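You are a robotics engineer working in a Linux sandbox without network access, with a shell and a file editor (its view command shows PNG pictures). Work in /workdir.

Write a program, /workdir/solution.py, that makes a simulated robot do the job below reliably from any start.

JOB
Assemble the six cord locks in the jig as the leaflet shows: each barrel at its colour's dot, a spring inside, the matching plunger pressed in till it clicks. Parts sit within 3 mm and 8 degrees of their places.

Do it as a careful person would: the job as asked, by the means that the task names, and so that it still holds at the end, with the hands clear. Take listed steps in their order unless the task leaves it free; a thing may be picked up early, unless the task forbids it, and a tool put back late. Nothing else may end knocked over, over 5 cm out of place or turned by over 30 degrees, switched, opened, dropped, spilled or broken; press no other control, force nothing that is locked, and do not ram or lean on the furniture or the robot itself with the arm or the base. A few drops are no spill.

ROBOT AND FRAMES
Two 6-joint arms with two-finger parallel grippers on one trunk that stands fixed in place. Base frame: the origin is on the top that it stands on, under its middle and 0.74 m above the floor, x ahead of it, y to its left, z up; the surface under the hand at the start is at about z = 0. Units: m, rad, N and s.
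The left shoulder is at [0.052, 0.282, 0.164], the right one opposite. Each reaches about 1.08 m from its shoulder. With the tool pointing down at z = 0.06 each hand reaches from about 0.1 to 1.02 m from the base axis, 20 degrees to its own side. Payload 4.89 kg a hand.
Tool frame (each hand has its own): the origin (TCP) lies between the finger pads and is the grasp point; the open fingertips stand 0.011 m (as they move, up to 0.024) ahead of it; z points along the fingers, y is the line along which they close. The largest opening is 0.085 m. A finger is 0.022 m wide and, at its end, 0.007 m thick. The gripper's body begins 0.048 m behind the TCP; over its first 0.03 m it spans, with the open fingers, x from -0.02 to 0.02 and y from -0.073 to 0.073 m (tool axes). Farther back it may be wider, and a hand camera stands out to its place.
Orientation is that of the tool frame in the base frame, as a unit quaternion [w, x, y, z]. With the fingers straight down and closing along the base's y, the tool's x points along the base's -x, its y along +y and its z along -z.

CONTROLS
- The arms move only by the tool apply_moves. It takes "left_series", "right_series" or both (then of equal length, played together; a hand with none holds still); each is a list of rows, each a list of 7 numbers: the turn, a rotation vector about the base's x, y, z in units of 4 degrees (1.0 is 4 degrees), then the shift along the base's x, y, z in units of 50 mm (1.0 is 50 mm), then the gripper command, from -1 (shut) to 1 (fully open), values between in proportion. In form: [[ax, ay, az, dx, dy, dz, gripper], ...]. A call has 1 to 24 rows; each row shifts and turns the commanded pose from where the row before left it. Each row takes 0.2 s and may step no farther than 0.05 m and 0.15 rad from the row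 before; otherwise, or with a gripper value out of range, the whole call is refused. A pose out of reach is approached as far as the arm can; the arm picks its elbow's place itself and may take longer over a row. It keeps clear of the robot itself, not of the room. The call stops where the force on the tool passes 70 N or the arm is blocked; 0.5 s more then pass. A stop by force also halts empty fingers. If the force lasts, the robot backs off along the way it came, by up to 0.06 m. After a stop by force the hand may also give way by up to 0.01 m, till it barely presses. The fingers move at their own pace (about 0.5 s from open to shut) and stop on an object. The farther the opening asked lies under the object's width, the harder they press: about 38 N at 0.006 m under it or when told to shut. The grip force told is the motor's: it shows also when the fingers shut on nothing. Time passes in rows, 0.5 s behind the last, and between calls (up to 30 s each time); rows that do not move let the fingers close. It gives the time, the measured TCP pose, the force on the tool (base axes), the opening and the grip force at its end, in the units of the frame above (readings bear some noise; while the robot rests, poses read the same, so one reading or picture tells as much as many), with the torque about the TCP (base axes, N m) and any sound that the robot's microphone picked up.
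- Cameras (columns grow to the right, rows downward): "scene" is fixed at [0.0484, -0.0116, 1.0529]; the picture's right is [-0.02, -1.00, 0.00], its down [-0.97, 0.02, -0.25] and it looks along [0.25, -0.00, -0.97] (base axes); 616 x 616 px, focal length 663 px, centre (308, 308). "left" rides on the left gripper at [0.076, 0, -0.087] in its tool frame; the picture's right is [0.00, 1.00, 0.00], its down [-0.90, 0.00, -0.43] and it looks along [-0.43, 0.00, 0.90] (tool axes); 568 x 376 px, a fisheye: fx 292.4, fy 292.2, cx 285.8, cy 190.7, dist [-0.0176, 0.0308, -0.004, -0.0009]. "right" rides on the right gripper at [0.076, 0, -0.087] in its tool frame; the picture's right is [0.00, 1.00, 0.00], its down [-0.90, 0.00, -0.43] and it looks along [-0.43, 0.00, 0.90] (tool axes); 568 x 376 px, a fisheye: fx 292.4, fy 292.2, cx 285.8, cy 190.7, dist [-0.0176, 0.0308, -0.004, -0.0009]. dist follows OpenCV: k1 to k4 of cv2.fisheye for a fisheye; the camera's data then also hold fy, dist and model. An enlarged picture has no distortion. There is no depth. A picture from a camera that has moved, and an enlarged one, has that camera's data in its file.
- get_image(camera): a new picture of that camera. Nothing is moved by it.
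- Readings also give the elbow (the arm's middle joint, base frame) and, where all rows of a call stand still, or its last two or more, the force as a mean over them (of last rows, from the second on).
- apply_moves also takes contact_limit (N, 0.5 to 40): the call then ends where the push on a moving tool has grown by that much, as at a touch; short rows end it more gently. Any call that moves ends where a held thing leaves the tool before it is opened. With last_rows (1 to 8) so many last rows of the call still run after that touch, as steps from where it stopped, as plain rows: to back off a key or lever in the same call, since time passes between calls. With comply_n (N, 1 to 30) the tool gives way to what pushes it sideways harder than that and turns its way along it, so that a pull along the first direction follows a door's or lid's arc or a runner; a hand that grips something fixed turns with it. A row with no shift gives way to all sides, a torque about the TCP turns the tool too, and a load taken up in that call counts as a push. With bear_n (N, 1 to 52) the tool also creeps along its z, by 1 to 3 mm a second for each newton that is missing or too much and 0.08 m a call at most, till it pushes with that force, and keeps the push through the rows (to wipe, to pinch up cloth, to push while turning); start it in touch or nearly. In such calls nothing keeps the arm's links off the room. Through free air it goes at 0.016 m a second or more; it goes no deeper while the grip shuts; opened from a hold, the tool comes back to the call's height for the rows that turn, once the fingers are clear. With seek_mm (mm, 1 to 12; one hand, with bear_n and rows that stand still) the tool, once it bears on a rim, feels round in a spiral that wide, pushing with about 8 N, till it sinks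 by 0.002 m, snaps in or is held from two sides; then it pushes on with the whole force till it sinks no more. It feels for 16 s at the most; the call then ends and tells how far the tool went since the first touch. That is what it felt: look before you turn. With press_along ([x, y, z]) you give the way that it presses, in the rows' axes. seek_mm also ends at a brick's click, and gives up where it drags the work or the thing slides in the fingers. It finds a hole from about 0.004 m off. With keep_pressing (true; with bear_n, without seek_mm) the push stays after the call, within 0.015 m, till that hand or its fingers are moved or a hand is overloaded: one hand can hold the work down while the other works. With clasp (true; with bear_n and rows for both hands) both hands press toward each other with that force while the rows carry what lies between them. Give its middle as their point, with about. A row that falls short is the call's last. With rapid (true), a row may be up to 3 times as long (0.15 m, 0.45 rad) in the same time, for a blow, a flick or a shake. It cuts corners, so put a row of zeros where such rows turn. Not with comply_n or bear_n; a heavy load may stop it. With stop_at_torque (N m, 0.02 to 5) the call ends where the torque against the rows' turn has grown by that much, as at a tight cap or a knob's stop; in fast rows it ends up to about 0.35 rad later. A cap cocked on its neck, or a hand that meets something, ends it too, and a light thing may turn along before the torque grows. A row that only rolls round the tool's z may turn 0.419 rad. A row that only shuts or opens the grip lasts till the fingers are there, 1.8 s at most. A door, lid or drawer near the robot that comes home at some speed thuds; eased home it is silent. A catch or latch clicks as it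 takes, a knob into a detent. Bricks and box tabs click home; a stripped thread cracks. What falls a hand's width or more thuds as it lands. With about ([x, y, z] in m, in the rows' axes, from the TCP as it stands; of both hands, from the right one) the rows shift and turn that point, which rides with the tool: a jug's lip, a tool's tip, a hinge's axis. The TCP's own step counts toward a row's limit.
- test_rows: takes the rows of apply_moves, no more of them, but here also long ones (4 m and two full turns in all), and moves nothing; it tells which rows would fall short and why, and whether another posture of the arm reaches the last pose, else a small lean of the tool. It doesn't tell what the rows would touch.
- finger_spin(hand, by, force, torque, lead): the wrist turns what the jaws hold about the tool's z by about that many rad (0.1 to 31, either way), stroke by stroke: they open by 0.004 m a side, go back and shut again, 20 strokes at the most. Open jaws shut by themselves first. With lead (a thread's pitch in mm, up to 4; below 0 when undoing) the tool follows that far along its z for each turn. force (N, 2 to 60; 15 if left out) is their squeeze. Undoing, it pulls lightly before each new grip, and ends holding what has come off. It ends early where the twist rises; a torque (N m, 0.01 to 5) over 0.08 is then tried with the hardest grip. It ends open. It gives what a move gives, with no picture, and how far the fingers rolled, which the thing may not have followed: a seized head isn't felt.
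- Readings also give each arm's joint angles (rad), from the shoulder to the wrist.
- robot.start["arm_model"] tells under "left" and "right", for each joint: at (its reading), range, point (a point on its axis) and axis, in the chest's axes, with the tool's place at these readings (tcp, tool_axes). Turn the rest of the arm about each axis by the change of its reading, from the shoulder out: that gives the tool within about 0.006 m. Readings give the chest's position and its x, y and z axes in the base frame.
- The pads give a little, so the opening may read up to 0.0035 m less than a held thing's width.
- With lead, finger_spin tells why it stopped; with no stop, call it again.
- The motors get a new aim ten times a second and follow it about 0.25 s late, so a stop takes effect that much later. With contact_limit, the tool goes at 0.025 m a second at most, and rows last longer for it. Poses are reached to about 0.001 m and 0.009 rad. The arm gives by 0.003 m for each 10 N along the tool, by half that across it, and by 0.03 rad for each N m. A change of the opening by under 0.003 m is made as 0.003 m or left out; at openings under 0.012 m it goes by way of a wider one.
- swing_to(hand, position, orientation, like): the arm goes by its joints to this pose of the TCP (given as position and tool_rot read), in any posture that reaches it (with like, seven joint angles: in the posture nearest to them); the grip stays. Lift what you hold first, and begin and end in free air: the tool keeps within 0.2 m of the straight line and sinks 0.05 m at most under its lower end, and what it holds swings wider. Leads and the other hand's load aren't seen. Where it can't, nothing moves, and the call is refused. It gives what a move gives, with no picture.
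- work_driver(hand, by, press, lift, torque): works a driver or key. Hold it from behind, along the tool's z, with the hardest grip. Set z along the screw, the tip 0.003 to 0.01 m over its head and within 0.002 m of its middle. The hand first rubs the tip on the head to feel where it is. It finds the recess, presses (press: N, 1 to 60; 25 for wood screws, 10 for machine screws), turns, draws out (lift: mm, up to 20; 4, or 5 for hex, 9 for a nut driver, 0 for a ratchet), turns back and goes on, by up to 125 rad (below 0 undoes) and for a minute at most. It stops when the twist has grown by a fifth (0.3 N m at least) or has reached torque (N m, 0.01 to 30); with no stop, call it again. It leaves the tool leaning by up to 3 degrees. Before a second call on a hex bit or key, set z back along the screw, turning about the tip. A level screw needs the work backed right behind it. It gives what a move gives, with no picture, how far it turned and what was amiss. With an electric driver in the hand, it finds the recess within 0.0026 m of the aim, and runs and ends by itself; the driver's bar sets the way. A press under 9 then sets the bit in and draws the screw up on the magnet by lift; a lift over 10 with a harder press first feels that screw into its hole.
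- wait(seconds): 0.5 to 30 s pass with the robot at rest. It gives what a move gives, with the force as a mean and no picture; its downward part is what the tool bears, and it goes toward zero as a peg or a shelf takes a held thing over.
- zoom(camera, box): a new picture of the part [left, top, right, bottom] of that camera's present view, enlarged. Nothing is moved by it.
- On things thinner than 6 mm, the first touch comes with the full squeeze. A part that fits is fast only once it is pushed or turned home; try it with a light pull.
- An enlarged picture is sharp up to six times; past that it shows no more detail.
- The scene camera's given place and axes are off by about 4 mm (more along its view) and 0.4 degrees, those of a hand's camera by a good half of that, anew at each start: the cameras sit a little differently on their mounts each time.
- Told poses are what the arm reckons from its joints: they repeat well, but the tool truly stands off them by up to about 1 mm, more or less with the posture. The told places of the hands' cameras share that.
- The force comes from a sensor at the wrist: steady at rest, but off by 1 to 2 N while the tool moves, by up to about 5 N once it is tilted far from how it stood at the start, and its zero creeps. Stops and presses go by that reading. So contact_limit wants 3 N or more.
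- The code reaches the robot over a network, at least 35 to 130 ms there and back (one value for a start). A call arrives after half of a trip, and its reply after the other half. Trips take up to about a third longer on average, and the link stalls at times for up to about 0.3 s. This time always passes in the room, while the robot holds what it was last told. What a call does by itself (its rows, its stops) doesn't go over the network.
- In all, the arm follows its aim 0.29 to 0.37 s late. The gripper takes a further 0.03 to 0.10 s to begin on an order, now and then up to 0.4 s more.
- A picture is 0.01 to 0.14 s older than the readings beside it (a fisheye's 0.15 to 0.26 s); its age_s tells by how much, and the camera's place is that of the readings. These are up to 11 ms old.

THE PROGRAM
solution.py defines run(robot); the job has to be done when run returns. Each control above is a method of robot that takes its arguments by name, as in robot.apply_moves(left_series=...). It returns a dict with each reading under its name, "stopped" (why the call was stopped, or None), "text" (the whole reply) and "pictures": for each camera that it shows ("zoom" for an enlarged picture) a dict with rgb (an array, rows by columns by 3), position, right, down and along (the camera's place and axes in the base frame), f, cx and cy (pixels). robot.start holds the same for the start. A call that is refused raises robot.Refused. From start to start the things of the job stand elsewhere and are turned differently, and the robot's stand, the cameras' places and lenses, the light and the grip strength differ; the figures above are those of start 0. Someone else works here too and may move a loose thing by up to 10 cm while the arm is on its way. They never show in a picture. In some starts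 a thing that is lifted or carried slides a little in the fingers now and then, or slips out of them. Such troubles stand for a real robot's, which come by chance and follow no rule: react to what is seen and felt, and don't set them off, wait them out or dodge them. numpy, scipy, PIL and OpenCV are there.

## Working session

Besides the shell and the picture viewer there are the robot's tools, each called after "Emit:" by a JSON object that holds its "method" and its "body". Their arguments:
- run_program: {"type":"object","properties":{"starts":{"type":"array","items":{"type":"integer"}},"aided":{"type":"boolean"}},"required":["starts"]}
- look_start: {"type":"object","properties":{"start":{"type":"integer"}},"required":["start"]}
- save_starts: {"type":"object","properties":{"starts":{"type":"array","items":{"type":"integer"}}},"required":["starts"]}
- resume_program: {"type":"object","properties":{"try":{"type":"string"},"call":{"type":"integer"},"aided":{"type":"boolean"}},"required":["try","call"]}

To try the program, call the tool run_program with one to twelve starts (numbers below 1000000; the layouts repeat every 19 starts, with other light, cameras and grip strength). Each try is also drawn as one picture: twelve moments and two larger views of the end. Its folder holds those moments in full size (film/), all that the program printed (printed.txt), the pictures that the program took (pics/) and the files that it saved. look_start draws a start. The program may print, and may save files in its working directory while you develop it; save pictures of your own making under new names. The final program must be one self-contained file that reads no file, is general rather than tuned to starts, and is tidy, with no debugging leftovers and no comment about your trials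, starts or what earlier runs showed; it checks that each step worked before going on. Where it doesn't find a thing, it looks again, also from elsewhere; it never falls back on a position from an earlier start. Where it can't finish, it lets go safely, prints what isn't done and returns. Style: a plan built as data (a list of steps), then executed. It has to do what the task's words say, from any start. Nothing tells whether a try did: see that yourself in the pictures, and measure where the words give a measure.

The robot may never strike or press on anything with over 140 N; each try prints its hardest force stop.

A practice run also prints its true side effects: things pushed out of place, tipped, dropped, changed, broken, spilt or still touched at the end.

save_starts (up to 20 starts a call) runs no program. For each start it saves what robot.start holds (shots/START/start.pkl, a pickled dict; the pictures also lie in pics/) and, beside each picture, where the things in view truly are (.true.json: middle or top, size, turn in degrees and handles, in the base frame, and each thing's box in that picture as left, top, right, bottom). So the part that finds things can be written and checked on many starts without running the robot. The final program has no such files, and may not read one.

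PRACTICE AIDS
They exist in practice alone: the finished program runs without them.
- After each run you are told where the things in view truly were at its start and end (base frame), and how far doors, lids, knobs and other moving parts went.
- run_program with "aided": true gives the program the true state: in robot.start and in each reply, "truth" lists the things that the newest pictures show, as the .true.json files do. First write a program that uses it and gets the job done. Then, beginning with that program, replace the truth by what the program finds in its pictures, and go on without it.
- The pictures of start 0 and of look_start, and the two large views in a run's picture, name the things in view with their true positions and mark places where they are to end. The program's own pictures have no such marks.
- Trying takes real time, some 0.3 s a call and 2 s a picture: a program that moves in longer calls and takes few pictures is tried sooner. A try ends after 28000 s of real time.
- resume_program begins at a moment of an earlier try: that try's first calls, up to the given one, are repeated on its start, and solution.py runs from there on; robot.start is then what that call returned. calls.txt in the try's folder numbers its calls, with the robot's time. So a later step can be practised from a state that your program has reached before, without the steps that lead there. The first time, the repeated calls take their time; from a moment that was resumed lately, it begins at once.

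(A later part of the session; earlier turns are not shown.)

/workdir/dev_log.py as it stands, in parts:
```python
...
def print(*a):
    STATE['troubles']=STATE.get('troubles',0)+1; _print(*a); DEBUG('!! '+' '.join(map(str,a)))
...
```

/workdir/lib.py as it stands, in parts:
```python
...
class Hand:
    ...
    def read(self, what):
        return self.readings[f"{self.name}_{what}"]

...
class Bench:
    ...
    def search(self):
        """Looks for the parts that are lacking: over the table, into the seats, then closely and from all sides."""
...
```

Emit:
{"method": "run_program", "body": {"starts": [57,53,59,60,63,65,66,71], "aided": true}}

```text
start 57: the program ran to its end; ended at 2666 s after 1693 calls; force stops 0; side effects: none; picture: runs/030_start57/film.png
truly, at the start (base frame, m): red barrel middle [0.256, 0.249, 0.018], turned -50.0 degrees; red barrel middle [0.194, 0.263, 0.018], turned -72.0 degrees; blue barrel middle [0.242, 0.187, 0.018], turned -55.0 degrees; blue barrel middle [0.232, 0.287, 0.018], turned -38.0 degrees; yellow barrel middle [0.218, 0.225, 0.018], turned -64.0 degrees; yellow barrel middle [0.28, 0.211, 0.018], turned -47.0 degrees; small spring middle [0.252, -0.215, 0.008], turned -161.0 degrees; red plunger middle [0.234, -0.277, 0.007], turned 139.0 degrees; red plunger middle [0.527, -0.317, 0.007], turned 27.0 degrees; blue plunger middle [0.312, -0.275, 0.017], turned -90.0 degrees; blue plunger middle [0.357, -0.32, 0.017], turned -90.0 degrees; yellow plunger middle [0.243, -0.333, 0.007], turned 93.0 degrees; yellow plunger middle [0.358, -0.197, 0.009], turned 115.0 degrees; leaflet middle [0.575, 0.025, 0.133], turned -90.0 degrees; plunger holder middle [0.335, -0.32, 0.008], turned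 -90.0 degrees; barrel tray middle [0.237, 0.237, 0.006], turned -58.0 degrees
truly, at the end (base frame, m): red barrel middle [0.345, 0.083, 0.026], turned -87.0 degrees; red barrel middle [0.345, 0.038, 0.026], turned -91.0 degrees; blue barrel middle [0.345, -0.007, 0.026], turned 91.0 degrees; blue barrel middle [0.345, -0.052, 0.026], turned 90.0 degrees; yellow barrel middle [0.345, -0.097, 0.026], turned 89.0 degrees; yellow barrel middle [0.342, -0.141, 0.03], turned -87.0 degrees; red plunger middle [0.345, 0.083, 0.042], turned 92.0 degrees; red plunger middle [0.345, 0.038, 0.042], turned -91.0 degrees; blue plunger middle [0.345, -0.052, 0.042], turned -89.0 degrees; blue plunger middle [0.345, -0.007, 0.042], turned -89.0 degrees; yellow plunger middle [0.243, -0.333, 0.007], turned 93.0 degrees; yellow plunger middle [0.345, -0.097, 0.042], turned -91.0 degrees
set the barrel in seat 1: it is not in the fingers
set the barrel in seat 1: it is not in the fingers
set the barrel in seat 1: it does not sit in its seat
set the barrel in seat 1: it is not in the fingers
set the barrel in seat 1: the yellow barrel cannot be gripped where it lies
set the barrel in seat 1: it is not in the fingers
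set the barrel in seat 1: it does not sit in its seat
set the barrel in seat 4: it is not in the fingers
set the barrel in seat 4: no blue barrel is to be found
Not done: set the barrel in seat 1; straighten the barrel in seat 1; set the spring in seat 1; set the plunger in seat 1; straighten the plunger in seat 1; press the plunger in seat 1; check the lock in seat 1

start 53: the program ran to its end; ended at 1606 s after 1099 calls; force stops 0; side effects: none; picture: runs/030_start53/film.png
truly, at the start (base frame, m): red barrel middle [0.396, 0.375, 0.018], turned -87.0 degrees; small spring middle [0.156, 0.174, 0.008], turned 178.0 degrees; red barrel middle [0.355, 0.424, 0.018], turned -109.0 degrees; small spring middle [0.136, 0.009, 0.008], turned -89.0 degrees; blue barrel middle [0.348, 0.334, 0.018], turned -92.0 degrees; small spring middle [0.294, 0.135, 0.008], turned -37.0 degrees; blue barrel middle [0.4, 0.42, 0.018], turned -75.0 degrees; small spring middle [0.14, 0.071, 0.008], turned 54.0 degrees; yellow barrel middle [0.351, 0.379, 0.018], turned -101.0 degrees; small spring middle [0.18, -0.061, 0.008], turned -161.0 degrees; yellow barrel middle [0.393, 0.33, 0.018], turned -84.0 degrees; red plunger middle [0.259, -0.23, 0.017], turned -98.0 degrees; red plunger middle [0.518, -0.207, 0.007], turned -112.0 degrees; blue plunger middle [0.322, -0.092, 0.008], turned 76.0 degrees; blue plunger middle [0.454, -0.214, 0.007], turned 164.0 degrees; yellow plunger middle [0.253, -0.275, 0.017], turned -98.0 degrees
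truly, at the end (base frame, m): red barrel middle [0.345, 0.182, 0.026], turned 91.0 degrees; red barrel middle [0.345, 0.137, 0.026], turned 91.0 degrees; blue barrel middle [0.345, 0.093, 0.026], turned 92.0 degrees; blue barrel middle [0.345, 0.048, 0.026], turned -90.0 degrees; yellow barrel middle [0.345, 0.002, 0.026], turned -92.0 degrees; yellow barrel middle [0.345, -0.043, 0.026], turned -89.0 degrees; red plunger middle [0.345, 0.137, 0.042], turned -90.0 degrees; red plunger middle [0.345, 0.182, 0.042], turned -89.0 degrees; blue plunger middle [0.345, 0.093, 0.042], turned -87.0 degrees; blue plunger middle [0.345, 0.048, 0.042], turned 91.0 degrees; yellow plunger middle [0.345, -0.043, 0.042], turned -90.0 degrees; yellow plunger middle [0.345, 0.002, 0.042], turned 87.0 degrees
set the barrel in seat 1: it is not in the fingers
set the barrel in seat 2: the yellow barrel cannot be gripped where it lies
set the barrel in seat 2: it does not sit in its seat
set the barrel in seat 2: it is not in the fingers
set the barrel in seat 2: it does not sit in its seat
set the barrel in seat 6: the red barrel is no longer there
set the plunger in seat 4: the blue plunger cannot be gripped where it lies
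set the plunger in seat 6: it is not in the fingers
set the plunger in seat 6: it is not in the fingers
All six cord locks are assembled.

start 59: the program ran to its end; ended at 1388 s after 955 calls; force stops 0; side effects: none; picture: runs/030_start59/film.png
truly, at the start (base frame, m): red barrel middle [0.258, 0.403, 0.018], turned -110.0 degrees; small spring middle [0.257, 0.276, 0.008], turned -112.0 degrees; red barrel middle [0.239, 0.463, 0.018], turned -132.0 degrees; small spring middle [0.363, 0.147, 0.008], turned 11.0 degrees; blue barrel middle [0.198, 0.384, 0.018], turned -115.0 degrees; blue barrel middle [0.279, 0.442, 0.018], turned -98.0 degrees; small spring middle [0.166, 0.043, 0.008], turned -46.0 degrees; yellow barrel middle [0.218, 0.423, 0.018], turned -124.0 degrees; small spring middle [0.134, -0.012, 0.008], turned -77.0 degrees; yellow barrel middle [0.237, 0.363, 0.018], turned -107.0 degrees; red plunger middle [0.195, -0.185, 0.017], turned -74.0 degrees; red plunger middle [0.406, -0.259, 0.007], turned -113.0 degrees; blue plunger middle [0.182, -0.142, 0.017], turned -74.0 degrees; blue plunger middle [0.344, -0.042, 0.007], turned -109.0 degrees; yellow plunger middle [0.208, -0.228, 0.017], turned -74.0 degrees; yellow plunger middle [0.194, -0.04, 0.007], turned 0.0 degrees
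truly, at the end (base frame, m): red barrel middle [0.295, 0.232, 0.026], turned -90.0 degrees; red barrel middle [0.295, 0.187, 0.026], turned -90.0 degrees; blue barrel middle [0.295, 0.142, 0.026], turned 87.0 degrees; blue barrel middle [0.295, 0.097, 0.026], turned -90.0 degrees; yellow barrel middle [0.295, 0.053, 0.026], turned 90.0 degrees; yellow barrel middle [0.295, 0.008, 0.026], turned 90.0 degrees; red plunger middle [0.295, 0.187, 0.042], turned 90.0 degrees; red plunger middle [0.295, 0.232, 0.042], turned -93.0 degrees; blue plunger middle [0.295, 0.097, 0.042], turned -90.0 degrees; blue plunger middle [0.295, 0.142, 0.042], turned 90.0 degrees; yellow plunger middle [0.295, 0.008, 0.042], turned 91.0 degrees; yellow plunger middle [0.295, 0.053, 0.042], turned 90.0 degrees
set the barrel in seat 2: it is not in the fingers
set the spring in seat 4: it is not in the fingers
set the spring in seat 4: it is not in the fingers
set the spring in seat 6: the steel spring is not where it seemed to be
set the spring in seat 6: the steel spring is not where it seemed to be
set the spring in seat 6: it is not in the fingers
All six cord locks are assembled.

start 60: the program ran to its end; ended at 2899 s after 1916 calls; force stops 0; side effects: none; picture: runs/030_start60/film.png
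truly, at the start (base frame, m): red barrel middle [0.451, 0.255, 0.018], turned -87.0 degrees; red barrel middle [0.41, 0.304, 0.018], turned -109.0 degrees; blue barrel middle [0.402, 0.214, 0.018], turned -92.0 degrees; small spring middle [0.268, 0.011, 0.017], turned -91.0 degrees; blue barrel middle [0.455, 0.3, 0.018], turned -75.0 degrees; small spring middle [0.203, -0.128, 0.008], turned 152.0 degrees; yellow barrel middle [0.406, 0.259, 0.018], turned -101.0 degrees; small spring middle [0.176, -0.062, 0.008], turned -164.0 degrees; yellow barrel middle [0.447, 0.21, 0.018], turned -84.0 degrees; small spring middle [0.145, -0.048, 0.008], turned -71.0 degrees; red plunger middle [0.155, -0.157, 0.007], turned -9.0 degrees; red plunger middle [0.357, -0.365, 0.017], turned -90.0 degrees; blue plunger middle [0.229, -0.184, 0.007], turned -38.0 degrees; blue plunger middle [0.396, -0.285, 0.007], turned 92.0 degrees; yellow plunger middle [0.312, -0.365, 0.017], turned -90.0 degrees; yellow plunger middle [0.401, -0.177, 0.007], turned -9.0 degrees
truly, at the end (base frame, m): red barrel middle [0.345, 0.083, 0.026], turned 90.0 degrees; red barrel middle [0.345, 0.038, 0.026], turned 90.0 degrees; blue barrel middle [0.345, -0.053, 0.026], turned 90.0 degrees; blue barrel middle [0.345, -0.007, 0.026], turned -89.0 degrees; yellow barrel middle [0.345, -0.098, 0.026], turned 89.0 degrees; yellow barrel middle [0.345, -0.143, 0.026], turned -90.0 degrees; red plunger middle [0.345, 0.083, 0.042], turned -90.0 degrees; red plunger middle [0.345, 0.038, 0.042], turned -90.0 degrees; blue plunger middle [0.29, -0.159, 0.012], turned 9.0 degrees; blue plunger middle [0.345, -0.053, 0.042], turned 89.0 degrees; yellow plunger middle [0.345, -0.143, 0.042],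 turned -90.0 degrees; yellow plunger middle [0.44, -0.19, 0.007], turned -170.0 degrees
set the spring in seat 2: it is not in the fingers
set the spring in seat 6: it is not in the fingers
set the spring in seat 6: the steel spring is not where it seemed to be
set the plunger in seat 2: it is not in the fingers
set the plunger in seat 2: the yellow plunger cannot be gripped where it lies
set the plunger in seat 2: no yellow plunger is to be found
set the plunger in seat 2: no yellow plunger is to be found
set the plunger in seat 2: no yellow plunger is to be found
set the plunger in seat 2: no yellow plunger is to be found
set the plunger in seat 2: no yellow plunger is to be found
set the plunger in seat 2: no yellow plunger is to be found
set the plunger in seat 3: it is not in the fingers
set the plunger in seat 4: it is not in the fingers
set the plunger in seat 4: it is not in the fingers
set the plunger in seat 4: the blue plunger cannot be gripped where it lies
set the plunger in seat 4: the fingers met something 4 mm too early
set the plunger in seat 6: it is not in the fingers
Not done: set the plunger in seat 2; straighten the plunger in seat 2; press the plunger in seat 2; set the plunger in seat 4; straighten the plunger in seat 4; press the plunger in seat 4; check the lock in seat 2; check the lock in seat 4

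start 63: the program ran to its end; ended at 1691 s after 1105 calls; force stops 0; side effects: none; picture: runs/030_start63/film.png
truly, at the start (base frame, m): red barrel middle [0.331, 0.316, 0.018], turned -88.0 degrees; red barrel middle [0.291, 0.366, 0.018], turned -110.0 degrees; small spring middle [0.189, 0.169, 0.008], turned -7.0 degrees; blue barrel middle [0.282, 0.277, 0.018], turned -93.0 degrees; small spring middle [0.142, 0.027, 0.008], turned -97.0 degrees; blue barrel middle [0.336, 0.361, 0.018], turned -76.0 degrees; small spring middle [0.132, -0.059, 0.008], turned 30.0 degrees; yellow barrel middle [0.286, 0.321, 0.018], turned -102.0 degrees; yellow barrel middle [0.326, 0.272, 0.018], turned -85.0 degrees; red plunger middle [0.094, -0.198, 0.007], turned 111.0 degrees; red plunger middle [0.448, -0.335, 0.007], turned -72.0 degrees; blue plunger middle [0.221, -0.17, 0.007], turned 152.0 degrees; blue plunger middle [0.307, -0.27, 0.017], turned -90.0 degrees; yellow plunger middle [0.164, -0.215, 0.007], turned -3.0 degrees; yellow plunger middle [0.32, -0.161, 0.007], turned 37.0 degrees; leaflet middle [0.514, -0.02, 0.133], turned -100.0 degrees
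truly, at the end (base frame, m): red barrel middle [0.295, 0.132, 0.026], turned 88.0 degrees; red barrel middle [0.295, 0.088, 0.026], turned 90.0 degrees; blue barrel middle [0.295, 0.043, 0.026], turned 89.0 degrees; blue barrel middle [0.295, -0.002, 0.026], turned -90.0 degrees; yellow barrel middle [0.365, -0.01, 0.007], turned -50.0 degrees; yellow barrel middle [0.295, -0.092, 0.026], turned -91.0 degrees; red plunger middle [0.295, 0.088, 0.042], turned 89.0 degrees; red plunger middle [0.295, 0.132, 0.042], turned -93.0 degrees; blue plunger middle [0.295, 0.043, 0.042], turned 91.0 degrees; blue plunger middle [0.295, -0.002, 0.042], turned -91.0 degrees; yellow plunger middle [0.223, -0.113, 0.007], turned -16.0 degrees; yellow plunger middle [0.295, -0.092, 0.042], turned 89.0 degrees
set the barrel in seat 2: it is not in the fingers
set the barrel in seat 2: it does not sit in its seat
set the barrel in seat 2: the yellow plunger cannot be gripped where it lies
set the barrel in seat 2: it is not in the fingers
set the barrel in seat 2: it does not sit in its seat
set the barrel in seat 2: it has turned in the fingers
set the barrel in seat 2: it is not in the fingers
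set the barrel in seat 2: the yellow barrel cannot be gripped where it lies
set the barrel in seat 4: it is not in the fingers
set the barrel in seat 4: it does not go in
set the barrel in seat 6: it is not in the fingers
set the plunger in seat 1: it is not in the fingers
Not done: set the barrel in seat 2; straighten the barrel in seat 2; set the spring in seat 2; set the plunger in seat 2; straighten the plunger in seat 2; press the plunger in seat 2; check the lock in seat 2

start 65: the program ran to its end; ended at 2728 s after 1710 calls; force stops 0; side effects: none; picture: runs/030_start65/film.png
truly, at the start (base frame, m): red barrel middle [0.259, 0.365, 0.018], turned -67.0 degrees; small spring middle [0.282, 0.228, 0.008], turned 127.0 degrees; red barrel middle [0.204, 0.397, 0.018], turned -89.0 degrees; small spring middle [0.207, 0.217, 0.008], turned -28.0 degrees; blue barrel middle [0.227, 0.31, 0.018], turned -72.0 degrees; small spring middle [0.188, 0.143, 0.008], turned -85.0 degrees; blue barrel middle [0.248, 0.408, 0.018], turned -55.0 degrees; small spring middle [0.188, 0.08, 0.008], turned 18.0 degrees; yellow barrel middle [0.215, 0.354, 0.018], turned -81.0 degrees; small spring middle [0.287, -0.068, 0.008], turned 158.0 degrees; yellow barrel middle [0.27, 0.321, 0.018], turned -64.0 degrees; small spring middle [0.256, -0.064, 0.008], turned 168.0 degrees; red plunger middle [0.312, -0.22, 0.017], turned -90.0 degrees; red plunger middle [0.484, -0.286, 0.007], turned -172.0 degrees; blue plunger middle [0.174, -0.068, 0.007], turned 167.0 degrees; blue plunger middle [0.413, -0.231, 0.007], turned -44.0 degrees
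truly, at the end (base frame, m): red barrel middle [0.345, 0.137, 0.026], turned -90.0 degrees; red barrel middle [0.345, 0.182, 0.026], turned 92.0 degrees; blue barrel middle [0.345, 0.092, 0.026], turned 90.0 degrees; blue barrel middle [0.345, 0.048, 0.026], turned -92.0 degrees; yellow barrel middle [0.345, -0.042, 0.026], turned -90.0 degrees; yellow barrel middle [0.345, 0.003, 0.026], turned 87.0 degrees; red plunger middle [0.345, 0.137, 0.042], turned -90.0 degrees; red plunger middle [0.345, 0.182, 0.042], turned 90.0 degrees; blue plunger middle [0.345, 0.048, 0.042], turned 88.0 degrees; blue plunger middle [0.345, 0.092, 0.042], turned -90.0 degrees; yellow plunger middle [0.345, -0.042, 0.042], turned 89.0 degrees; yellow plunger middle [0.345, 0.003, 0.042], turned 88.0 degrees
set the spring in seat 3: it is not in the fingers
set the spring in seat 3: it is not in the fingers
set the spring in seat 5: it is not in the fingers
set the spring in seat 5: the steel spring is not where it seemed to be
set the spring in seat 5: it is not in the fingers
set the spring in seat 5: it is not in the fingers
set the spring in seat 6: the steel spring is not where it seemed to be
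All six cord locks are assembled.

start 66: the program ran to its end; ended at 2063 s after 1371 calls; force stops 0; side effects: none; picture: runs/030_start66/film.png
truly, at the start (base frame, m): red barrel middle [0.276, 0.387, 0.018], turned -69.0 degrees; red barrel middle [0.222, 0.42, 0.018], turned -91.0 degrees; blue barrel middle [0.242, 0.332, 0.018], turned -74.0 degrees; blue barrel middle [0.265, 0.43, 0.018], turned -57.0 degrees; small spring middle [0.188, 0.063, 0.008], turned -149.0 degrees; yellow barrel middle [0.232, 0.376, 0.018], turned -83.0 degrees; yellow barrel middle [0.286, 0.343, 0.018], turned -66.0 degrees; red plunger middle [0.15, -0.218, 0.017], turned -90.0 degrees; red plunger middle [0.392, -0.132, 0.007], turned 47.0 degrees; blue plunger middle [0.167, -0.129, 0.007], turned 82.0 degrees; blue plunger middle [0.264, -0.206, 0.007], turned 145.0 degrees; yellow plunger middle [0.15, -0.263, 0.017], turned -90.0 degrees; yellow plunger middle [0.331, -0.038, 0.007], turned 141.0 degrees; leaflet middle [0.468, 0.166, 0.133], turned -92.0 degrees; spring holder middle [0.145, 0.07, 0.007], turned -90.0 degrees
truly, at the end (base frame, m): red barrel middle [0.245, 0.137, 0.026], turned -90.0 degrees; red barrel middle [0.245, 0.182, 0.026], turned -93.0 degrees; blue barrel middle [0.245, 0.093, 0.026], turned 95.0 degrees; small spring middle [0.036, 0.157, 0.004], turned -86.0 degrees; blue barrel middle [0.245, 0.048, 0.026], turned -87.0 degrees; yellow barrel middle [0.085, 0.337, 0.007], turned -67.0 degrees; yellow barrel middle [0.245, -0.042, 0.026], turned -89.0 degrees; red plunger middle [0.245, 0.137, 0.042], turned -90.0 degrees; red plunger middle [0.245, 0.182, 0.042], turned -90.0 degrees; blue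 plunger middle [0.245, 0.093, 0.042], turned 91.0 degrees; blue plunger middle [0.245, 0.048, 0.042], turned 91.0 degrees; yellow plunger middle [0.245, -0.042, 0.042], turned -91.0 degrees; yellow plunger middle [0.331, -0.038, 0.007], turned 141.0 degrees
set the barrel in seat 2: it is not in the fingers
set the barrel in seat 2: it is not in the fingers
set the barrel in seat 2: the yellow barrel cannot be gripped where it lies
set the barrel in seat 2: it is not in the fingers
set the barrel in seat 2: no hand can get a look at it
set the barrel in seat 2: no hand can get a look at it
set the barrel in seat 2: no hand can get a look at it
set the spring in seat 6: it is not in the fingers
set the spring in seat 6: the steel spring is not where it seemed to be
set the spring in seat 6: the steel spring is not where it seemed to be
set the spring in seat 6: it is not in the fingers
Not done: set the barrel in seat 2; straighten the barrel in seat 2; set the spring in seat 2; set the plunger in seat 2; straighten the plunger in seat 2; press the plunger in seat 2; check the lock in seat 2

start 71: the program ran to its end; ended at 3564 s after 2200 calls; force stops 0; side effects: cl plunger is still touched; picture: runs/030_start71/film.png
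truly, at the start (base frame, m): red barrel middle [0.25, 0.383, 0.018], turned -106.0 degrees; small spring middle [0.212, 0.179, 0.017], turned -89.0 degrees; red barrel middle [0.228, 0.443, 0.018], turned -128.0 degrees; small spring middle [0.114, 0.213, 0.008], turned 38.0 degrees; blue barrel middle [0.19, 0.361, 0.018], turned -111.0 degrees; small spring middle [0.148, -0.016, 0.008], turned -90.0 degrees; blue barrel middle [0.269, 0.424, 0.018], turned -94.0 degrees; yellow barrel middle [0.209, 0.402, 0.018], turned -120.0 degrees; small spring middle [0.167, 0.062, 0.008], turned -49.0 degrees; yellow barrel middle [0.231, 0.342, 0.018], turned -103.0 degrees; small spring middle [0.109, -0.012, 0.008], turned 70.0 degrees; red plunger middle [0.108, -0.125, 0.007], turned 129.0 degrees; red plunger middle [0.308, -0.265, 0.017], turned -90.0 degrees; blue plunger middle [0.239, -0.073, 0.007], turned 131.0 degrees; blue plunger middle [0.394, -0.069, 0.007], turned 145.0 degrees; yellow plunger middle [0.143, -0.161, 0.007], turned 14.0 degrees
truly, at the end (base frame, m): red barrel middle [0.295, 0.183, 0.026], turned -90.0 degrees; small spring middle [0.301, 0.072, 0.016], turned -48.0 degrees; red barrel middle [0.295, 0.137, 0.026], turned 89.0 degrees; blue barrel middle [0.295, 0.093, 0.026], turned 87.0 degrees; blue barrel middle [0.295, 0.047, 0.026], turned -88.0 degrees; yellow barrel middle [0.209, 0.402, 0.018], turned -120.0 degrees; yellow barrel middle [0.295, -0.043, 0.026], turned 88.0 degrees; red plunger middle [0.331, 0.28, 0.047], turned 0.0 degrees; red plunger middle [0.295, 0.137, 0.042], turned -91.0 degrees; blue plunger middle [0.295, 0.093, 0.042], turned 88.0 degrees; blue plunger middle [0.295, 0.047, 0.042], turned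 92.0 degrees; yellow plunger middle [0.143, -0.161, 0.007], turned 14.0 degrees; yellow plunger middle [0.295, -0.043, 0.042], turned 89.0 degrees; barrel tray middle [0.23, 0.392, 0.006], turned -114.0 degrees; spring holder middle [0.213, 0.089, 0.007], turned -89.0 degrees; leaflet middle [0.542, 0.069, 0.133], turned -92.0 degrees
set the barrel in seat 2: no hand can get a look at it
set the barrel in seat 2: no hand can get a look at it
set the barrel in seat 2: no hand can get a look at it
set the barrel in seat 2: no hand can get a look at it
set the barrel in seat 2: no hand can get a look at it
set the barrel in seat 2: no hand can get a look at it
set the barrel in seat 2: no hand can get a look at it
set the barrel in seat 2: no hand can get a look at it
set the barrel in seat 2: no hand can get a look at it
set the barrel in seat 2: no hand can get a look at it
set the barrel in seat 3: the blue barrel is no longer there
set the spring in seat 3: it is not in the fingers
set the spring in seat 5: it is not in the fingers
set the spring in seat 6: the steel spring is not where it seemed to be
set the spring in seat 6: it is not in the fingers
set the spring in seat 6: no steel spring is to be found
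set the spring in seat 6: the steel spring is not where it seemed to be
set the spring in seat 6: it is not in the fingers
set the spring in seat 6: it is not in the fingers
set the plunger in seat 4: the fingers met something 2 mm too early
set the plunger in seat 6: it does not sit in its seat
^^^^^^^^^^^^
  File "solution.py", line 1703, in lay_down
    self.travel(shifted(tool, HOVER * Z))
    ~~~~~~~~~~~^^^^^^^^^^^^^^^^^^^^^^^^^^
  File "solution.py", line 1482, in travel
    self.hand.follow(route)
    ~~~~~~~~~~~~~~~~^^^^^^^
  File "solution.py", line 1998, in _dropping
    return _follow(self,poses,**o)
  File "solution.py", line 392, in follow
    stopped = self.send(rows, **options)
  File "solution.py", line 381, in send
    return self.take_in(self.robot.apply_moves(**{f"{self.name}_series": series}, **options))
                        ~~~~~~~~~~~~~~~~~~~~~~^^^^^^^^^^^^^^^^^^^^^^^^^^^^^^^^^^^^^^^^^^^^^^
  File "solution.py", line 1950, in f
    if STATE['calls']>MAXCALLS or STATE.get('troubles',0)>MAXTROUBLES: raise RuntimeError('dev guard')
                                                                       ^^^^^^^^^^^^^^^^^^^^^^^^^^^^^^^
RuntimeError: dev guard
```

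```bash
cd /workdir; show(){ grep -vE "^\S+ \S+ \S+ (top |content|seat |held|TRUE held|mount|jig|press|lower|grip|refit .*q (0\.[89]|1)|>> )" runs/030_start$1/log.txt | grep -v "^left_\|^right_" | sed -n "$2" | cut -c1-170; }; show 57 1,60p
```

```text
[51 v14 c46] survey 10 views 18 parts racks 2 tray True lacking []
[51 v14 c46] yellow barrel for 0 at [280.4 210.6  17.2] left c0.3 -36/0>-90/-0 
[66 v15 c57] DROP yellow barrel at [280.8 211.1  84.8]
[70 v15 c59] weak gap 9.9 asked 10.4 F 0.0
[70 v15 c59] !! set the barrel in seat 1: it is not in the fingers
[105 v25 c90] survey 10 views 18 parts racks 2 tray True lacking []
[118 v27 c97] inspect yellow barrel -> yellow barrel [329.5 261.3   7.9] axis [ 5.4  8.4 -0. ] x [-8.2  5.3  2.2] q 0.93
[125 v28 c100] hollow 77 102
[125 v28 c100] yellow barrel for 0 at [329.5 261.3   7.9] left c4.5 57/0>45/0 STAGE
[140 v29 c111] DROP yellow barrel at [327.8 259.5  84.7]
[143 v29 c113] weak gap 14.7 asked 15.4 F 0.1
[143 v29 c113] !! set the barrel in seat 1: it is not in the fingers
[179 v39 c145] survey 10 views 18 parts racks 2 tray True lacking []
[192 v41 c152] inspect yellow barrel -> yellow barrel [271.2 332.7   7.7] axis [8.  6.  0.1] x [-5.8  7.9 -2. ] q 0.91
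[197 v42 c155] hollow 86 102
[197 v42 c155] yellow barrel for 0 at [271.2 332.7   7.7] right c6.6 37/0>180/-0 STAGE
[247 v45 c179] inspect yellow barrel -> yellow barrel [349.4 344.5   7.7] axis [10. -0.  0.] x [ 0.   9.9 -1.5] q 0.96
[258 v46 c183] hollow 21 79
[258 v46 c183] yellow barrel for 0 at [349.4 344.5   7.7] left c3.2 -0/50>-0/-40 
[299 v48 c201] sought at [4.1 0.1 4.1]
[312 v49 c208] TRUE yellow barrel [ 349 -142   30] y-92.0 t23
[316 v50 c211] TRUE yellow barrel [ 349 -142   30] y-92.0 t23
[316 v50 c211] !! set the barrel in seat 1: it does not sit in its seat
[352 v60 c242] survey 10 views 18 parts racks 2 tray True lacking []
[365 v62 c249] inspect yellow barrel -> yellow barrel [ 348.5 -141.9   29.6] axis [4.2 0.6 9. ] x [ 0.3 10.  -0.8] q 0.95
[370 v63 c252] hollow 54 136
[370 v63 c252] yellow barrel for 0 at [ 348.5 -141.9   29.6] right c0.6 -2/10>-0/-15 
[382 v64 c261] weak gap 20.0 asked 17.3 F 17.0
[383 v64 c262] weak gap 20.0 asked 17.3 F 17.0
[384 v64 c263] DROP yellow barrel at [ 349.9 -143.5   86.3]
[386 v64 c265] weak gap 17.3 asked 17.3 F 0.1
[386 v64 c265] !! set the barrel in seat 1: it is not in the fingers
[422 v74 c296] survey 10 views 18 parts racks 2 tray True lacking []
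[435 v76 c303] inspect yellow barrel -> yellow barrel [ 348.8 -146.5   22. ] axis [-3.6  9.3 -0.1] x [-1.2 -0.6 -9.9] q 0.91
[439 v77 c306] hollow 15 93
[439 v77 c306] !! set the barrel in seat 1: the yellow barrel cannot be gripped where it lies
[449 v79 c312] inspect yellow barrel -> yellow barrel [ 346.9 -149.3   21.9] axis [-1.3  9.9 -0.2] x [-2.8 -0.5 -9.6] q 0.93
[456 v80 c315] hollow 30 168
[456 v80 c315] drag yellow barrel right c3.1 -45/0 by [25.  0.  1.]
[474 v81 c324] dragged [4.5 1.8 1.5] [0.6, -0.2, 2.0] gap 0.0147
[488 v84 c335] inspect yellow barrel -> yellow barrel [ 348.8 -144.9   28.4] axis [ 4.3 -3.3  8.4] x [-4.   7.6  5.1] q 0.89
[491 v85 c338] hollow 20 135
[491 v85 c338] yellow barrel for 0 at [ 348.8 -144.9   28.4] right c0.9 142/-20>90/13 
[510 v86 c350] DROP yellow barrel at [ 350.2 -144.8   85.8]
[513 v86 c352] weak gap 10.3 asked 10.4 F 0.0
[513 v86 c352] !! set the barrel in seat 1: it is not in the fingers
[548 v96 c383] survey 10 views 18 parts racks 2 tray True lacking []
[561 v98 c390] inspect yellow barrel -> yellow barrel [ 196.2 -203.3    7.3] axis [ 3.8  9.2 -0. ] x [-9.2  3.8  0.4] q 0.99
[566 v99 c393] hollow 94 103
[566 v99 c393] yellow barrel for 0 at [ 196.2 -203.3    7.3] right c3.7 -113/-10>-0/-10 STAGE
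[601 v102 c415] inspect yellow barrel -> yellow barrel [ 169.9 -140.5    7.1] axis [10. -0. -0.] x [0.  9.9 1.3] q 0.98
[604 v103 c418] hollow 30 88
[604 v103 c418] yellow barrel for 0 at [ 169.9 -140.5    7.1] right c3.3 -0/45>-0/-45 
[644 v105 c435] sought at [-3.3  2.1  1.4]
[651 v106 c441] TRUE yellow barrel [ 342 -141   30] y-87.0 t21
[656 v107 c444] TRUE yellow barrel [ 342 -141   30] y-87.0 t21
[656 v107 c444] !! set the barrel in seat 1: it does not sit in its seat
[690 v117 c475] survey 10 views 18 parts racks 2 tray True lacking []
[702 v119 c481] inspect yellow barrel -> yellow barrel [217.9 225.4  18.2] axis [-0. -0. 10.] x [-4.7  8.8  0. ] q 0.94
[706 v120 c484] hollow 28 148
```

```bash
cd /workdir && grep -B6 -A3 -m1 "no hand can" runs/030_start71/log.txt | cut -c1-170; echo; grep -B8 -A1 -m1 "no hand can" runs/030_start66/log.txt | cut -c1-170
```

```text
[81 v16 c60] held [-0.2 -0.1  0.2] [-0.3 -0.3 -0.7] share 0.92
[81 v16 c60] seat [ 0.2  0.5 -0. ] share 1.00
[85 v16 c63] lower short -0.3 of 10.0 at [ 0.7  0.5 -0.3]
[92 v17 c68] TRUE yellow barrel [295 -42  26] y88.0 t0
[92 v17 c68] top barrel share 1.00 off 0.8 -1.7
[92 v17 c68] content 0 yellow holds 0 dark 0.19 ring 0.00 rim 192
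[96 v18 c71] !! set the barrel in seat 2: no hand can get a look at it
[99 v19 c74] !! set the barrel in seat 2: no hand can get a look at it
[101 v20 c77] !! set the barrel in seat 2: no hand can get a look at it
[104 v21 c80] !! set the barrel in seat 2: no hand can get a look at it

[379 v65 c270] hollow 19 66
[379 v65 c270] yellow barrel for 1 at [189.  106.3   7.3] left c10.4 34/50>0/50 STAGE
[415 v66 c274] refit [-0.1 -0.4  0. ] -0 q 0.99
[421 v66 c279] grip gap 26.7 of 26.6 F 19.0 off [ 0.3 -0.  -0.2]
[424 v66 c281] DROP yellow barrel at [161.4 240.1  84.9]
[426 v66 c283] weak gap 22.4 asked 22.1 F 0.1
[426 v66 c283] !! set the barrel in seat 2: it is not in the fingers
[463 v76 c316] survey 10 views 17 parts racks 2 tray True lacking []
[473 v77 c320] !! set the barrel in seat 2: no hand can get a look at it
[476 v78 c323] !! set the barrel in seat 2: no hand can get a look at it
```

```bash
cd /workdir && cat > showlog.sh <<'EOF'
#!/bin/bash
# showlog.sh RUN_startN 'sed range' : condensed log
grep -vE "^\S+ \S+ \S+ (top |content|seat |held|TRUE held|mount|jig|press|lower|grip|weak|search|refit .*q (0\.[89]|1)|>> )" runs/$1/log.txt | grep -v "^left_\|^right_" | sed -n "$2" | sed -E 's/ +/ /g; s/\[ /[/g; s/set the //; s/ racks 2 tray True//' | cut -c1-${3:-140}
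EOF
chmod +x showlog.sh; grep -E -B4 "sought" runs/030_start57/log.txt | grep -v ">>" | head -12 | cut -c1-130; ./showlog.sh 030_start57 '/v120/,/v17[0-9]/p' | grep -vE "TRUE|for [0-9] at.*c0\.[0-9]" | head -24; echo ==== 63; ./showlog.sh 030_start63 '/DROP/,$p' | grep -v "TRUE.*t0$" | head -48
```

```text
[283 v48 c197] held [-0.1  0.2 -0. ] [ 0.8 -0.2  1. ] share 0.81
[283 v48 c197] seat [0.7 0.2 0. ] share 1.00
[287 v48 c200] lower short 7.8 of 10.0 at [ 0.2 -0.2  7.8]
[299 v48 c201] sought at [4.1 0.1 4.1]
--
[622 v105 c431] TRUE held yellow barrel [ 0.1  0.4 -0.5] tilt 1 yaw -82.0
[622 v105 c431] held [0.1 0.1 0.1] [ 0.  -0.6  0. ] share 0.82
[622 v105 c431] seat [0. 0. 0.] share 0.00
[626 v105 c434] lower short 6.9 of 10.0 at [-0.1  0.2  6.9]
[644 v105 c435] sought at [-3.3  2.1  1.4]
--
[2388 v373 c1519] TRUE held yellow plunger [ 0.5 -0.2 -0.5] tilt 1 yaw -102.0
[706 v120 c484] hollow 28 148
[741 v123 c507] blue barrel for 2 at [230.4 285.9 17.2] left c1.0 144/-10>-90/-10 
[801 v127 c542] DROP blue barrel at [326.5 29. 86.3]
[803 v127 c544] !! barrel in seat 4: it is not in the fingers
[838 v137 c575] survey 10 views 16 parts lacking [('barrel', 'yellow'), ('barrel', 'blue')]
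[1501 v235 c940] inspect blue plunger -> blue plunger [290.4 5.8 16.6] axis [0.1 0.4 10. ] x [-9.3 3.8 -0.1] q 0.83
[1501 v235 c940] !! barrel in seat 4: no blue barrel is to be found
[1536 v245 c971] survey 10 views 16 parts lacking [('barrel', 'blue')]
[2101 v341 c1306] inspect blue plunger -> blue barrel [290.4 6.3 13.8] axis [-0. 0. 10.] x [-9.3 3.6 -0. ] q 0.87
[2106 v342 c1309] hollow 14 104
[2134 v345 c1330] red barrel for 4 at [193.4 262.8 17.2] left c1.3 -72/10>-90/10 
[2190 v351 c1373] steel spring for 1 at [127.5 2.4 8. ] left c1.0 45/10>-90/10 
[2298 v363 c1458] steel spring for 5 at [91. 29.7 8. ] right c1.8 -15/20>90/20 
[2335 v368 c1485] inspect yellow plunger -> yellow plunger [357.4 -196.7 8.9] axis [8.9 4.4 -1.1] x [-4.2 8.9 1.7] q 0.93
[2335 v368 c1485] yellow plunger for 1 at [357.4 -196.7 8.9] right c4.8 116/-0>45/0 STAGE
[2367 v371 c1506] inspect yellow plunger -> yellow plunger [429.5 -215.5 7.2] axis [7.2 -6.7 1.7] x [6.9 7.2 -1.1] q 0.97
[2367 v371 c1506] yellow plunger for 1 at [429.5 -215.5 7.2] right c2.6 137/-40>-0/40 
[2410 v373 c1523] sought at [4.1 1.3 -4.9]
[2507 v382 c1599] inspect red plunger -> red plunger [526.3 -317.3 7. ] axis [4.7 -8.6 1.8] x [8.8 4.5 -1.2] q 0.95
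[2507 v382 c1599] red plunger for 4 at [526.3 -317.3 7. ] right c2.4 119/-40>-0/40 
[2549 v384 c1616] sought at [3.1 2. -4.9]
[2574 v387 c1635] inspect red plunger -> red plunger [234. -276.6 6.9] axis [6.6 7.3 1.8] x [-7.5 6.6 0.8] q 0.95
[2574 v387 c1635] red plunger for 5 at [234. -276.6 6.9] right c2.1 48/40>-0/-40 
[2615 v389 c1652] sought at [0.9 0.8 -4.5]
==== 63
[98 v18 c78] DROP yellow barrel at [293. 56.1 85.1]
[102 v18 c80] !! barrel in seat 2: it is not in the fingers
[137 v28 c111] survey 10 views 17 parts lacking []
[148 v30 c117] inspect yellow barrel -> yellow barrel [270. 59.5 20. ] axis [-3.7 9.3 -0.2] x [-8.8 -3.5 -3. ] q 0.90
[152 v31 c120] hollow 36 92
[152 v31 c120] yellow barrel for 1 at [270. 59.5 20. ] right c6.1 21/-10>45/-10 STAGE
[185 v34 c141] inspect yellow barrel -> yellow barrel [372.9 62.3 7.7] axis [-7.2 7. 0. ] x [-6.7 -6.9 2.9] q 0.98
[192 v35 c144] hollow 29 67
[192 v35 c144] yellow barrel for 1 at [372.9 62.3 7.7] right c3.0 136/35>0/-55 
[238 v37 c163] sought at [-5.2 0.5 2.5]
[245 v38 c169] TRUE yellow barrel [291 -47 30] y98.0 t28
[250 v39 c172] TRUE yellow barrel [291 -47 30] y98.0 t28
[250 v39 c172] !! barrel in seat 2: it does not sit in its seat
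[285 v49 c203] survey 10 views 17 parts lacking []
[296 v51 c209] inspect yellow barrel -> yellow plunger [293.6 -48. 28.8] axis [3. 0.2 -9.5] x [0.4 -10. -0.1] q 0.74
[296 v51 c209] !! barrel in seat 2: the yellow plunger cannot be gripped where it lies
[335 v61 c240] survey 10 views 18 parts lacking []
[345 v63 c246] inspect yellow barrel -> yellow barrel [289.7 -48.1 28.2] axis [-4.5 1. 8.9] x [-7.1 5.7 -4.2] q 0.84
[350 v64 c249] hollow 72 242
[350 v64 c249] yellow barrel for 1 at [289.7 -48.1 28.2] right c21.2 78/10>69/-1 STAGE
[390 v65 c258] !! barrel in seat 2: it is not in the fingers
[398 v67 c266] inspect yellow barrel -> yellow barrel [290.9 -47.3 30.3] axis [-4.7 0.8 8.8] x [-1.4 9.8 -1.6] q 0.95
[403 v68 c269] hollow 72 212
[403 v68 c269] yellow barrel for 1 at [290.9 -47.3 30.3] right c1.0 170/10>0/-18 
[439 v70 c287] sought at [1.4 -0.8 5.9]
[455 v71 c296] sought at [1.9 -0.6 5.1]
[469 v72 c305] sought at [2.5 -1. 4.5]
[476 v73 c311] TRUE yellow barrel [298 -49 30] y-90.0 t19
[480 v74 c314] TRUE yellow barrel [298 -49 30] y-90.0 t19
[480 v74 c314] !! barrel in seat 2: it does not sit in its seat
[516 v84 c345] survey 10 views 17 parts lacking []
[526 v86 c351] inspect yellow barrel -> yellow barrel [298.4 -48.8 29.6] axis [3.2 -1. 9.4] x [-1. 9.9 1.4] q 0.93
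[533 v87 c354] hollow 77 226
[533 v87 c354] yellow barrel for 1 at [298.4 -48.8 29.6] left c1.2 -174/-10>0/8 
[545 v88 c363] !! barrel in seat 2: it has turned in the fingers
[562 v90 c376] inspect yellow barrel -> yellow barrel [366.4 16.8 14. ] axis [-0. 0. 10.] x [-7.1 7. -0. ] q 0.98
[567 v91 c379] hollow 27 134
[567 v91 c379] yellow barrel for 1 at [366.4 16.8 14. ] left c0.3 -44/0>-90/-0 
[583 v92 c390] DROP yellow barrel at [367.2 17. 85.6]
[587 v92 c392] !! barrel in seat 2: it is not in the fingers
[622 v102 c423] survey 10 views 17 parts lacking []
[635 v104 c429] inspect yellow barrel -> yellow barrel [339.3 -10.1 7.1] axis [7.7 6.4 0.1] x [-6.4 7.6 -1.5] q 0.97
[645 v105 c433] hollow 108 121
[645 v105 c433] !! barrel in seat 2: the yellow barrel cannot be gripped where it lies
[654 v107 c439] inspect yellow barrel -> yellow barrel [338.8 -10. 7.5] axis [7.6 6.5 0. ] x [-6.4 7.6 -1. ] q 0.97
[659 v108 c442] hollow 112 128
[659 v108 c442] drag yellow barrel left c0.1 0/0 by [25. 0. 1.]
[677 v109 c451] dragged [26.4 0.1 1.2] [0.2, -0.2, -0.5] gap 0.0316
```

```bash
cd /workdir && cat > t16.py <<'EOF'
import re,glob
from collections import Counter
n=Counter(); rows=[]
for f in sorted(glob.glob('runs/02[2349]*/log.txt')+glob.glob('runs/030*/log.txt')):
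    L=open(f).read().split('\n'); cur={}
    for i,l in enumerate(L):
        if m:=re.search(r'(\w+) for \d at .* c[\d.]+ (\S+)>(\S+)',l): cur={'kind':m[1],'lean':m[3].split('/')[1]}
        if m:=re.search(r'grip gap \S+ of (\S+)',l): cur['w']=round(float(m[1]))
        if m:=re.search(r'TRUE held.*tilt (\S+) yaw (\S+)',l): cur['tilt']=m[1]; cur['yaw']=(float(m[2])%180-90) if m[2]!='None' else 0
        if m:=re.search(r'lower short (\S+) of',l):
            cur['short']=float(m[1]); key=(cur['kind'],cur.get('w'),abs(int(cur['lean']))>25); n[key,cur['short']>2]+=1
            if cur['short']>2:
                s=next((x for x in L[i:i+4] if 'sought' in x),''); t=next((x for x in L[i:i+8] if 'TRUE' in x and 'held' not in x),'')
                rows.append(f"{cur['kind'][0]}{cur.get('w')} L{cur['lean']} y{cur.get('yaw',0):.0f} t{cur.get('tilt')} s{cur['short']} {re.sub(' +',' ',s.split('at ')[-1])} T{max(map(int,re.findall(r' t(\d+)',t)),default=-1)}")
for k in sorted({k for k,_ in n}): print(k,n[k,False],n[k,True])
print(' | '.join(sorted(rows)))
EOF
python t16.py
```

```text
('barrel', 15, False) 92 18
('barrel', 17, False) 0 1
('barrel', 20, False) 23 15
('barrel', 20, True) 7 9
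('plunger', 15, False) 42 3
('plunger', 15, True) 4 0
('plunger', 16, True) 0 1
('plunger', 20, False) 1 2
('plunger', 20, True) 65 37
('spring', 8, False) 146 0
('spring', 8, True) 4 0
b15 L-0 y-11 t0 s6.7 [ 0.3 0.3 -0.1] T0 | b15 L-0 y0 t0 s7.4 [-1.2 0.8 0.2] T0 | b15 L-10 y-1 t0 s6.9 [-1.2 0.2 -1.3] T0 | b15 L-10 y0 t0 s6.8 [-1. 0.3 -0. ] T0 | b15 L-10 y0 t0 s7.0 [-0.5 0. -0.1] T0 | b15 L-10 y3 t0 s6.7 [-1.6 -0.3 -0.4] T0 | b15 L-10 y6 t22 s6.1 [-0.1 -3.8 2.8] T33 | b15 L-10 y9 t1 s7.9 [-0.5 0.1 0.2] T0 | b15 L-20 y-1 t0 s7.1 [ 0.1 -1.6 -0.5] T0 | b15 L-20 y0 t0 s7.7 [-0.9 -1.3 0.1] T0 | b15 L-20 y4 t1 s7.3 [-0.8 -0.4 0.1] T0 | b15 L-20 y7 t2 s7.2 [-0.2 -1.3 0.3] T0 | b15 L0 y0 t0 s7.1 [-0.7 -0. -0.3] T0 | b15 L0 y0 t0 s7.1 [-0.8 -0.2 -0.3] T0 | b15 L0 y2 t0 s7.6 [ 0.6 -0.7 0.3] T0 | b15 L10 y-1 t0 s3.3 [ 1. -0. -0.9] T0 | b15 L10 y1 t0 s6.9 [-0.4 -0.9 -0.5] T0 | b15 L20 y1 t0 s7.7 [-1. -2. 0.2] T-1 | b17 L9 y-7 t14 s7.0 [-0.8 -4.6 2.3] T21 | b20 L-10 y-1 t0 s6.6 [-0.9 -1.2 -1.2] T0 | b20 L-10 y-9 t1 s7.2 [ 0. 0.3 -0.1] T0 | b20 L-10 y0 t0 s6.3 [ 0.6 -1.1 -0.8] T0 | b20 L-18 y11 t9 s8.3 [ 1.9 -0.6 5.1] T-1 | b20 L-18 y19 t2 s7.8 [ 1.4 -0.8 5.9] T-1 | b20 L-18 y7 t11 s7.9 [ 2.5 -1. 4.5] T19 | b20 L-20 y-11 t1 s7.7 [1.3 0.6 0.4] T0 | b20 L-20 y0 t0 s6.9 [ 1.5 -0.3 -0.2] T0 | b20 L-20 y0 t0 s6.9 [ 1.5 1.1 -0.4] T0 | b20 L-20 y0 t0 s7.2 [ 0.9 0.5 -0.1] T0 | b20 L-20 y1 t0 s6.9 [0.5 0.7 0.1] T0 | b20 L-20 y10 t1 s7.0 [ 0.4 -0.2 0.2] T0 | b20 L-20 y14 t0 s7.7 [-0.8 0.5 7.4] T-1 | b20 L-20 y9 t1 s7.1 [ 0.8 0.5 -0.3] T0 | b20 L-26 y-12 t4 s8.0 [1.6 0.8 6.1] T-1 | b20 L-26 y-14 t0 s7.2 [1.5 1.1 6.7] T-1 | b20 L-26 y-15 t1 s7.7 [-0.5 1.3 7.6] T-1 | b20 L-30 y0 t0 s7.0 [ 1.4 0.6 -0.7] T0 | b20 L-30 y0 t0 s7.5 [ 0.9 -0.1 -0.9] T0 | b20 L-40 y-10 t1 s7.8 [4.1 0.1 4.1] T23 | b20 L-45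 y8 t1 s6.9 [-3.3 2.1 1.4] T21 | b20 L-55 y9 t0 s7.5 [-5.2 0.5 2.5] T28 | b20 L10 y0 t0 s6.8 [ 0.1 1. -0.4] T0 | b20 L40 y12 t4 s7.7 [-1.3 0.3 -1.1] T0 | p15 L-0 y-10 t0 s4.5 [ 1.3 1.9 -3.3] T0 | p15 L-0 y-9 t0 s4.8 [-3.4 0.4 -3.7] T0 | p15 L0 y10 t0 s5.3 [-2.5 5. -3.1] T0 | p16 L-49 y20 t1 s6.4 [1.1 1.4 0.3] T0 | p20 L-10 y-19 t1 s5.9 [-0.2 -0.3 -2.2] T0 | p20 L-10 y17 t1 s4.8 [ 3.5 -2. -1.2] T0 | p20 L-30 y-14 t3 s11.8 [-1.5 -0.6 0.4] T0 | p20 L-30 y-19 t1 s8.8 [2.4 2.2 5.2] T-1 | p20 L-35 y-9 t0 s5.4 [ 1.9 -3.1 -4.2] T0 | p20 L-35 y13 t0 s6.2 [ 0.5 -0.1 -0.3] T0 | p20 L-40 y-10 t1 s5.3 [ 2. -0.4 -4.8] T0 | p20 L-40 y-13 t0 s5.4 [ 3.7 0.9 -5.2] T0 | p20 L-40 y-2 t0 s14.4 [-0.6 0.4 9. ] T-1 | p20 L-40 y-7 t0 s5.2 [-1.8 -2.5 -4.8] T0 | p20 L-40 y-7 t0 s5.7 [-1.8 -1.4 -5.1] T0 | p20 L-40 y-7 t5 s9.2 [3.5 5.4 9.7] T-1 | p20 L-40 y-8 t4 s8.9 [5.1 1.8 8.6] T-1 | p20 L-40 y1 t0 s5.0 [ 3. -0.9 -4.4] T0 | p20 L-40 y11 t1 s5.1 [-1.3 -0.6 -2.9] T0 | p20 L-40 y11 t1 s5.6 [ 3.3 -0.4 -1.1] T0 | p20 L-40 y11 t1 s5.6 [ 5.5 -0.7 -3. ] T0 | p20 L-40 y11 t1 s5.9 [ 1. 2. -3.5] T0 | p20 L-40 y11 t2 s5.0 [ 3.5 -0.7 -4.2] T0 | p20 L-40 y11 t2 s6.0 [ 1.7 0.4 -1.3] T0 | p20 L-40 y12 t2 s4.8 [ 0.9 0.8 -4.5] T0 | p20 L-40 y7 t1 s4.9 [ 0.1 1.8 -5.3] T0 | p20 L-40 y8 t1 s5.3 [ 2.4 -1.1 -1.1] T0 | p20 L-41 y7 t1 s8.2 [ 3.4 1.4 -1.3] T180 | p20 L-45 y-11 t0 s5.4 [-1.7 -1.9 -4.8] T0 | p20 L-45 y-8 t0 s5.3 [ 0.4 -0.8 -5.3] T0 | p20 L-50 y-7 t0 s2.9 [-0.3 0.4 -6.5] T0 | p20 L-50 y-7 t0 s4.8 [ 0.9 -0.9 -4.1] T0 | p20 L-50 y-8 t1 s5.6 [-0.2 0.6 -4.2] T0 | p20 L-50 y-9 t0 s4.1 [ 3.8 -1.5 -5.2] T0 | p20 L-60 y11 t1 s5.2 [ 3.2 3.8 -2.5] T0 | p20 L-60 y9 t0 s5.2 [-3. 2.6 -2.9] T0 | p20 L40 y-10 t0 s4.0 [-2.3 -1.5 -4.4] T0 | p20 L40 y-11 t1 s5.9 [ 3.1 2. -4.9] T0 | p20 L40 y-12 t1 s6.4 [ 4.1 1.3 -4.9] T0 | p20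 L40 y-7 t1 s4.2 [ 0.7 -0.1 -5.3] T0 | p20 L40 y-7 t7 s8.3 [ 2. -2.6 0.7] T0 | p20 L40 y13 t1 s4.1 [ 4.9 -0.8 -4. ] T0 | p20 L40 y7 t1 s3.7 [ 1.6 -3. -3. ] T0
```

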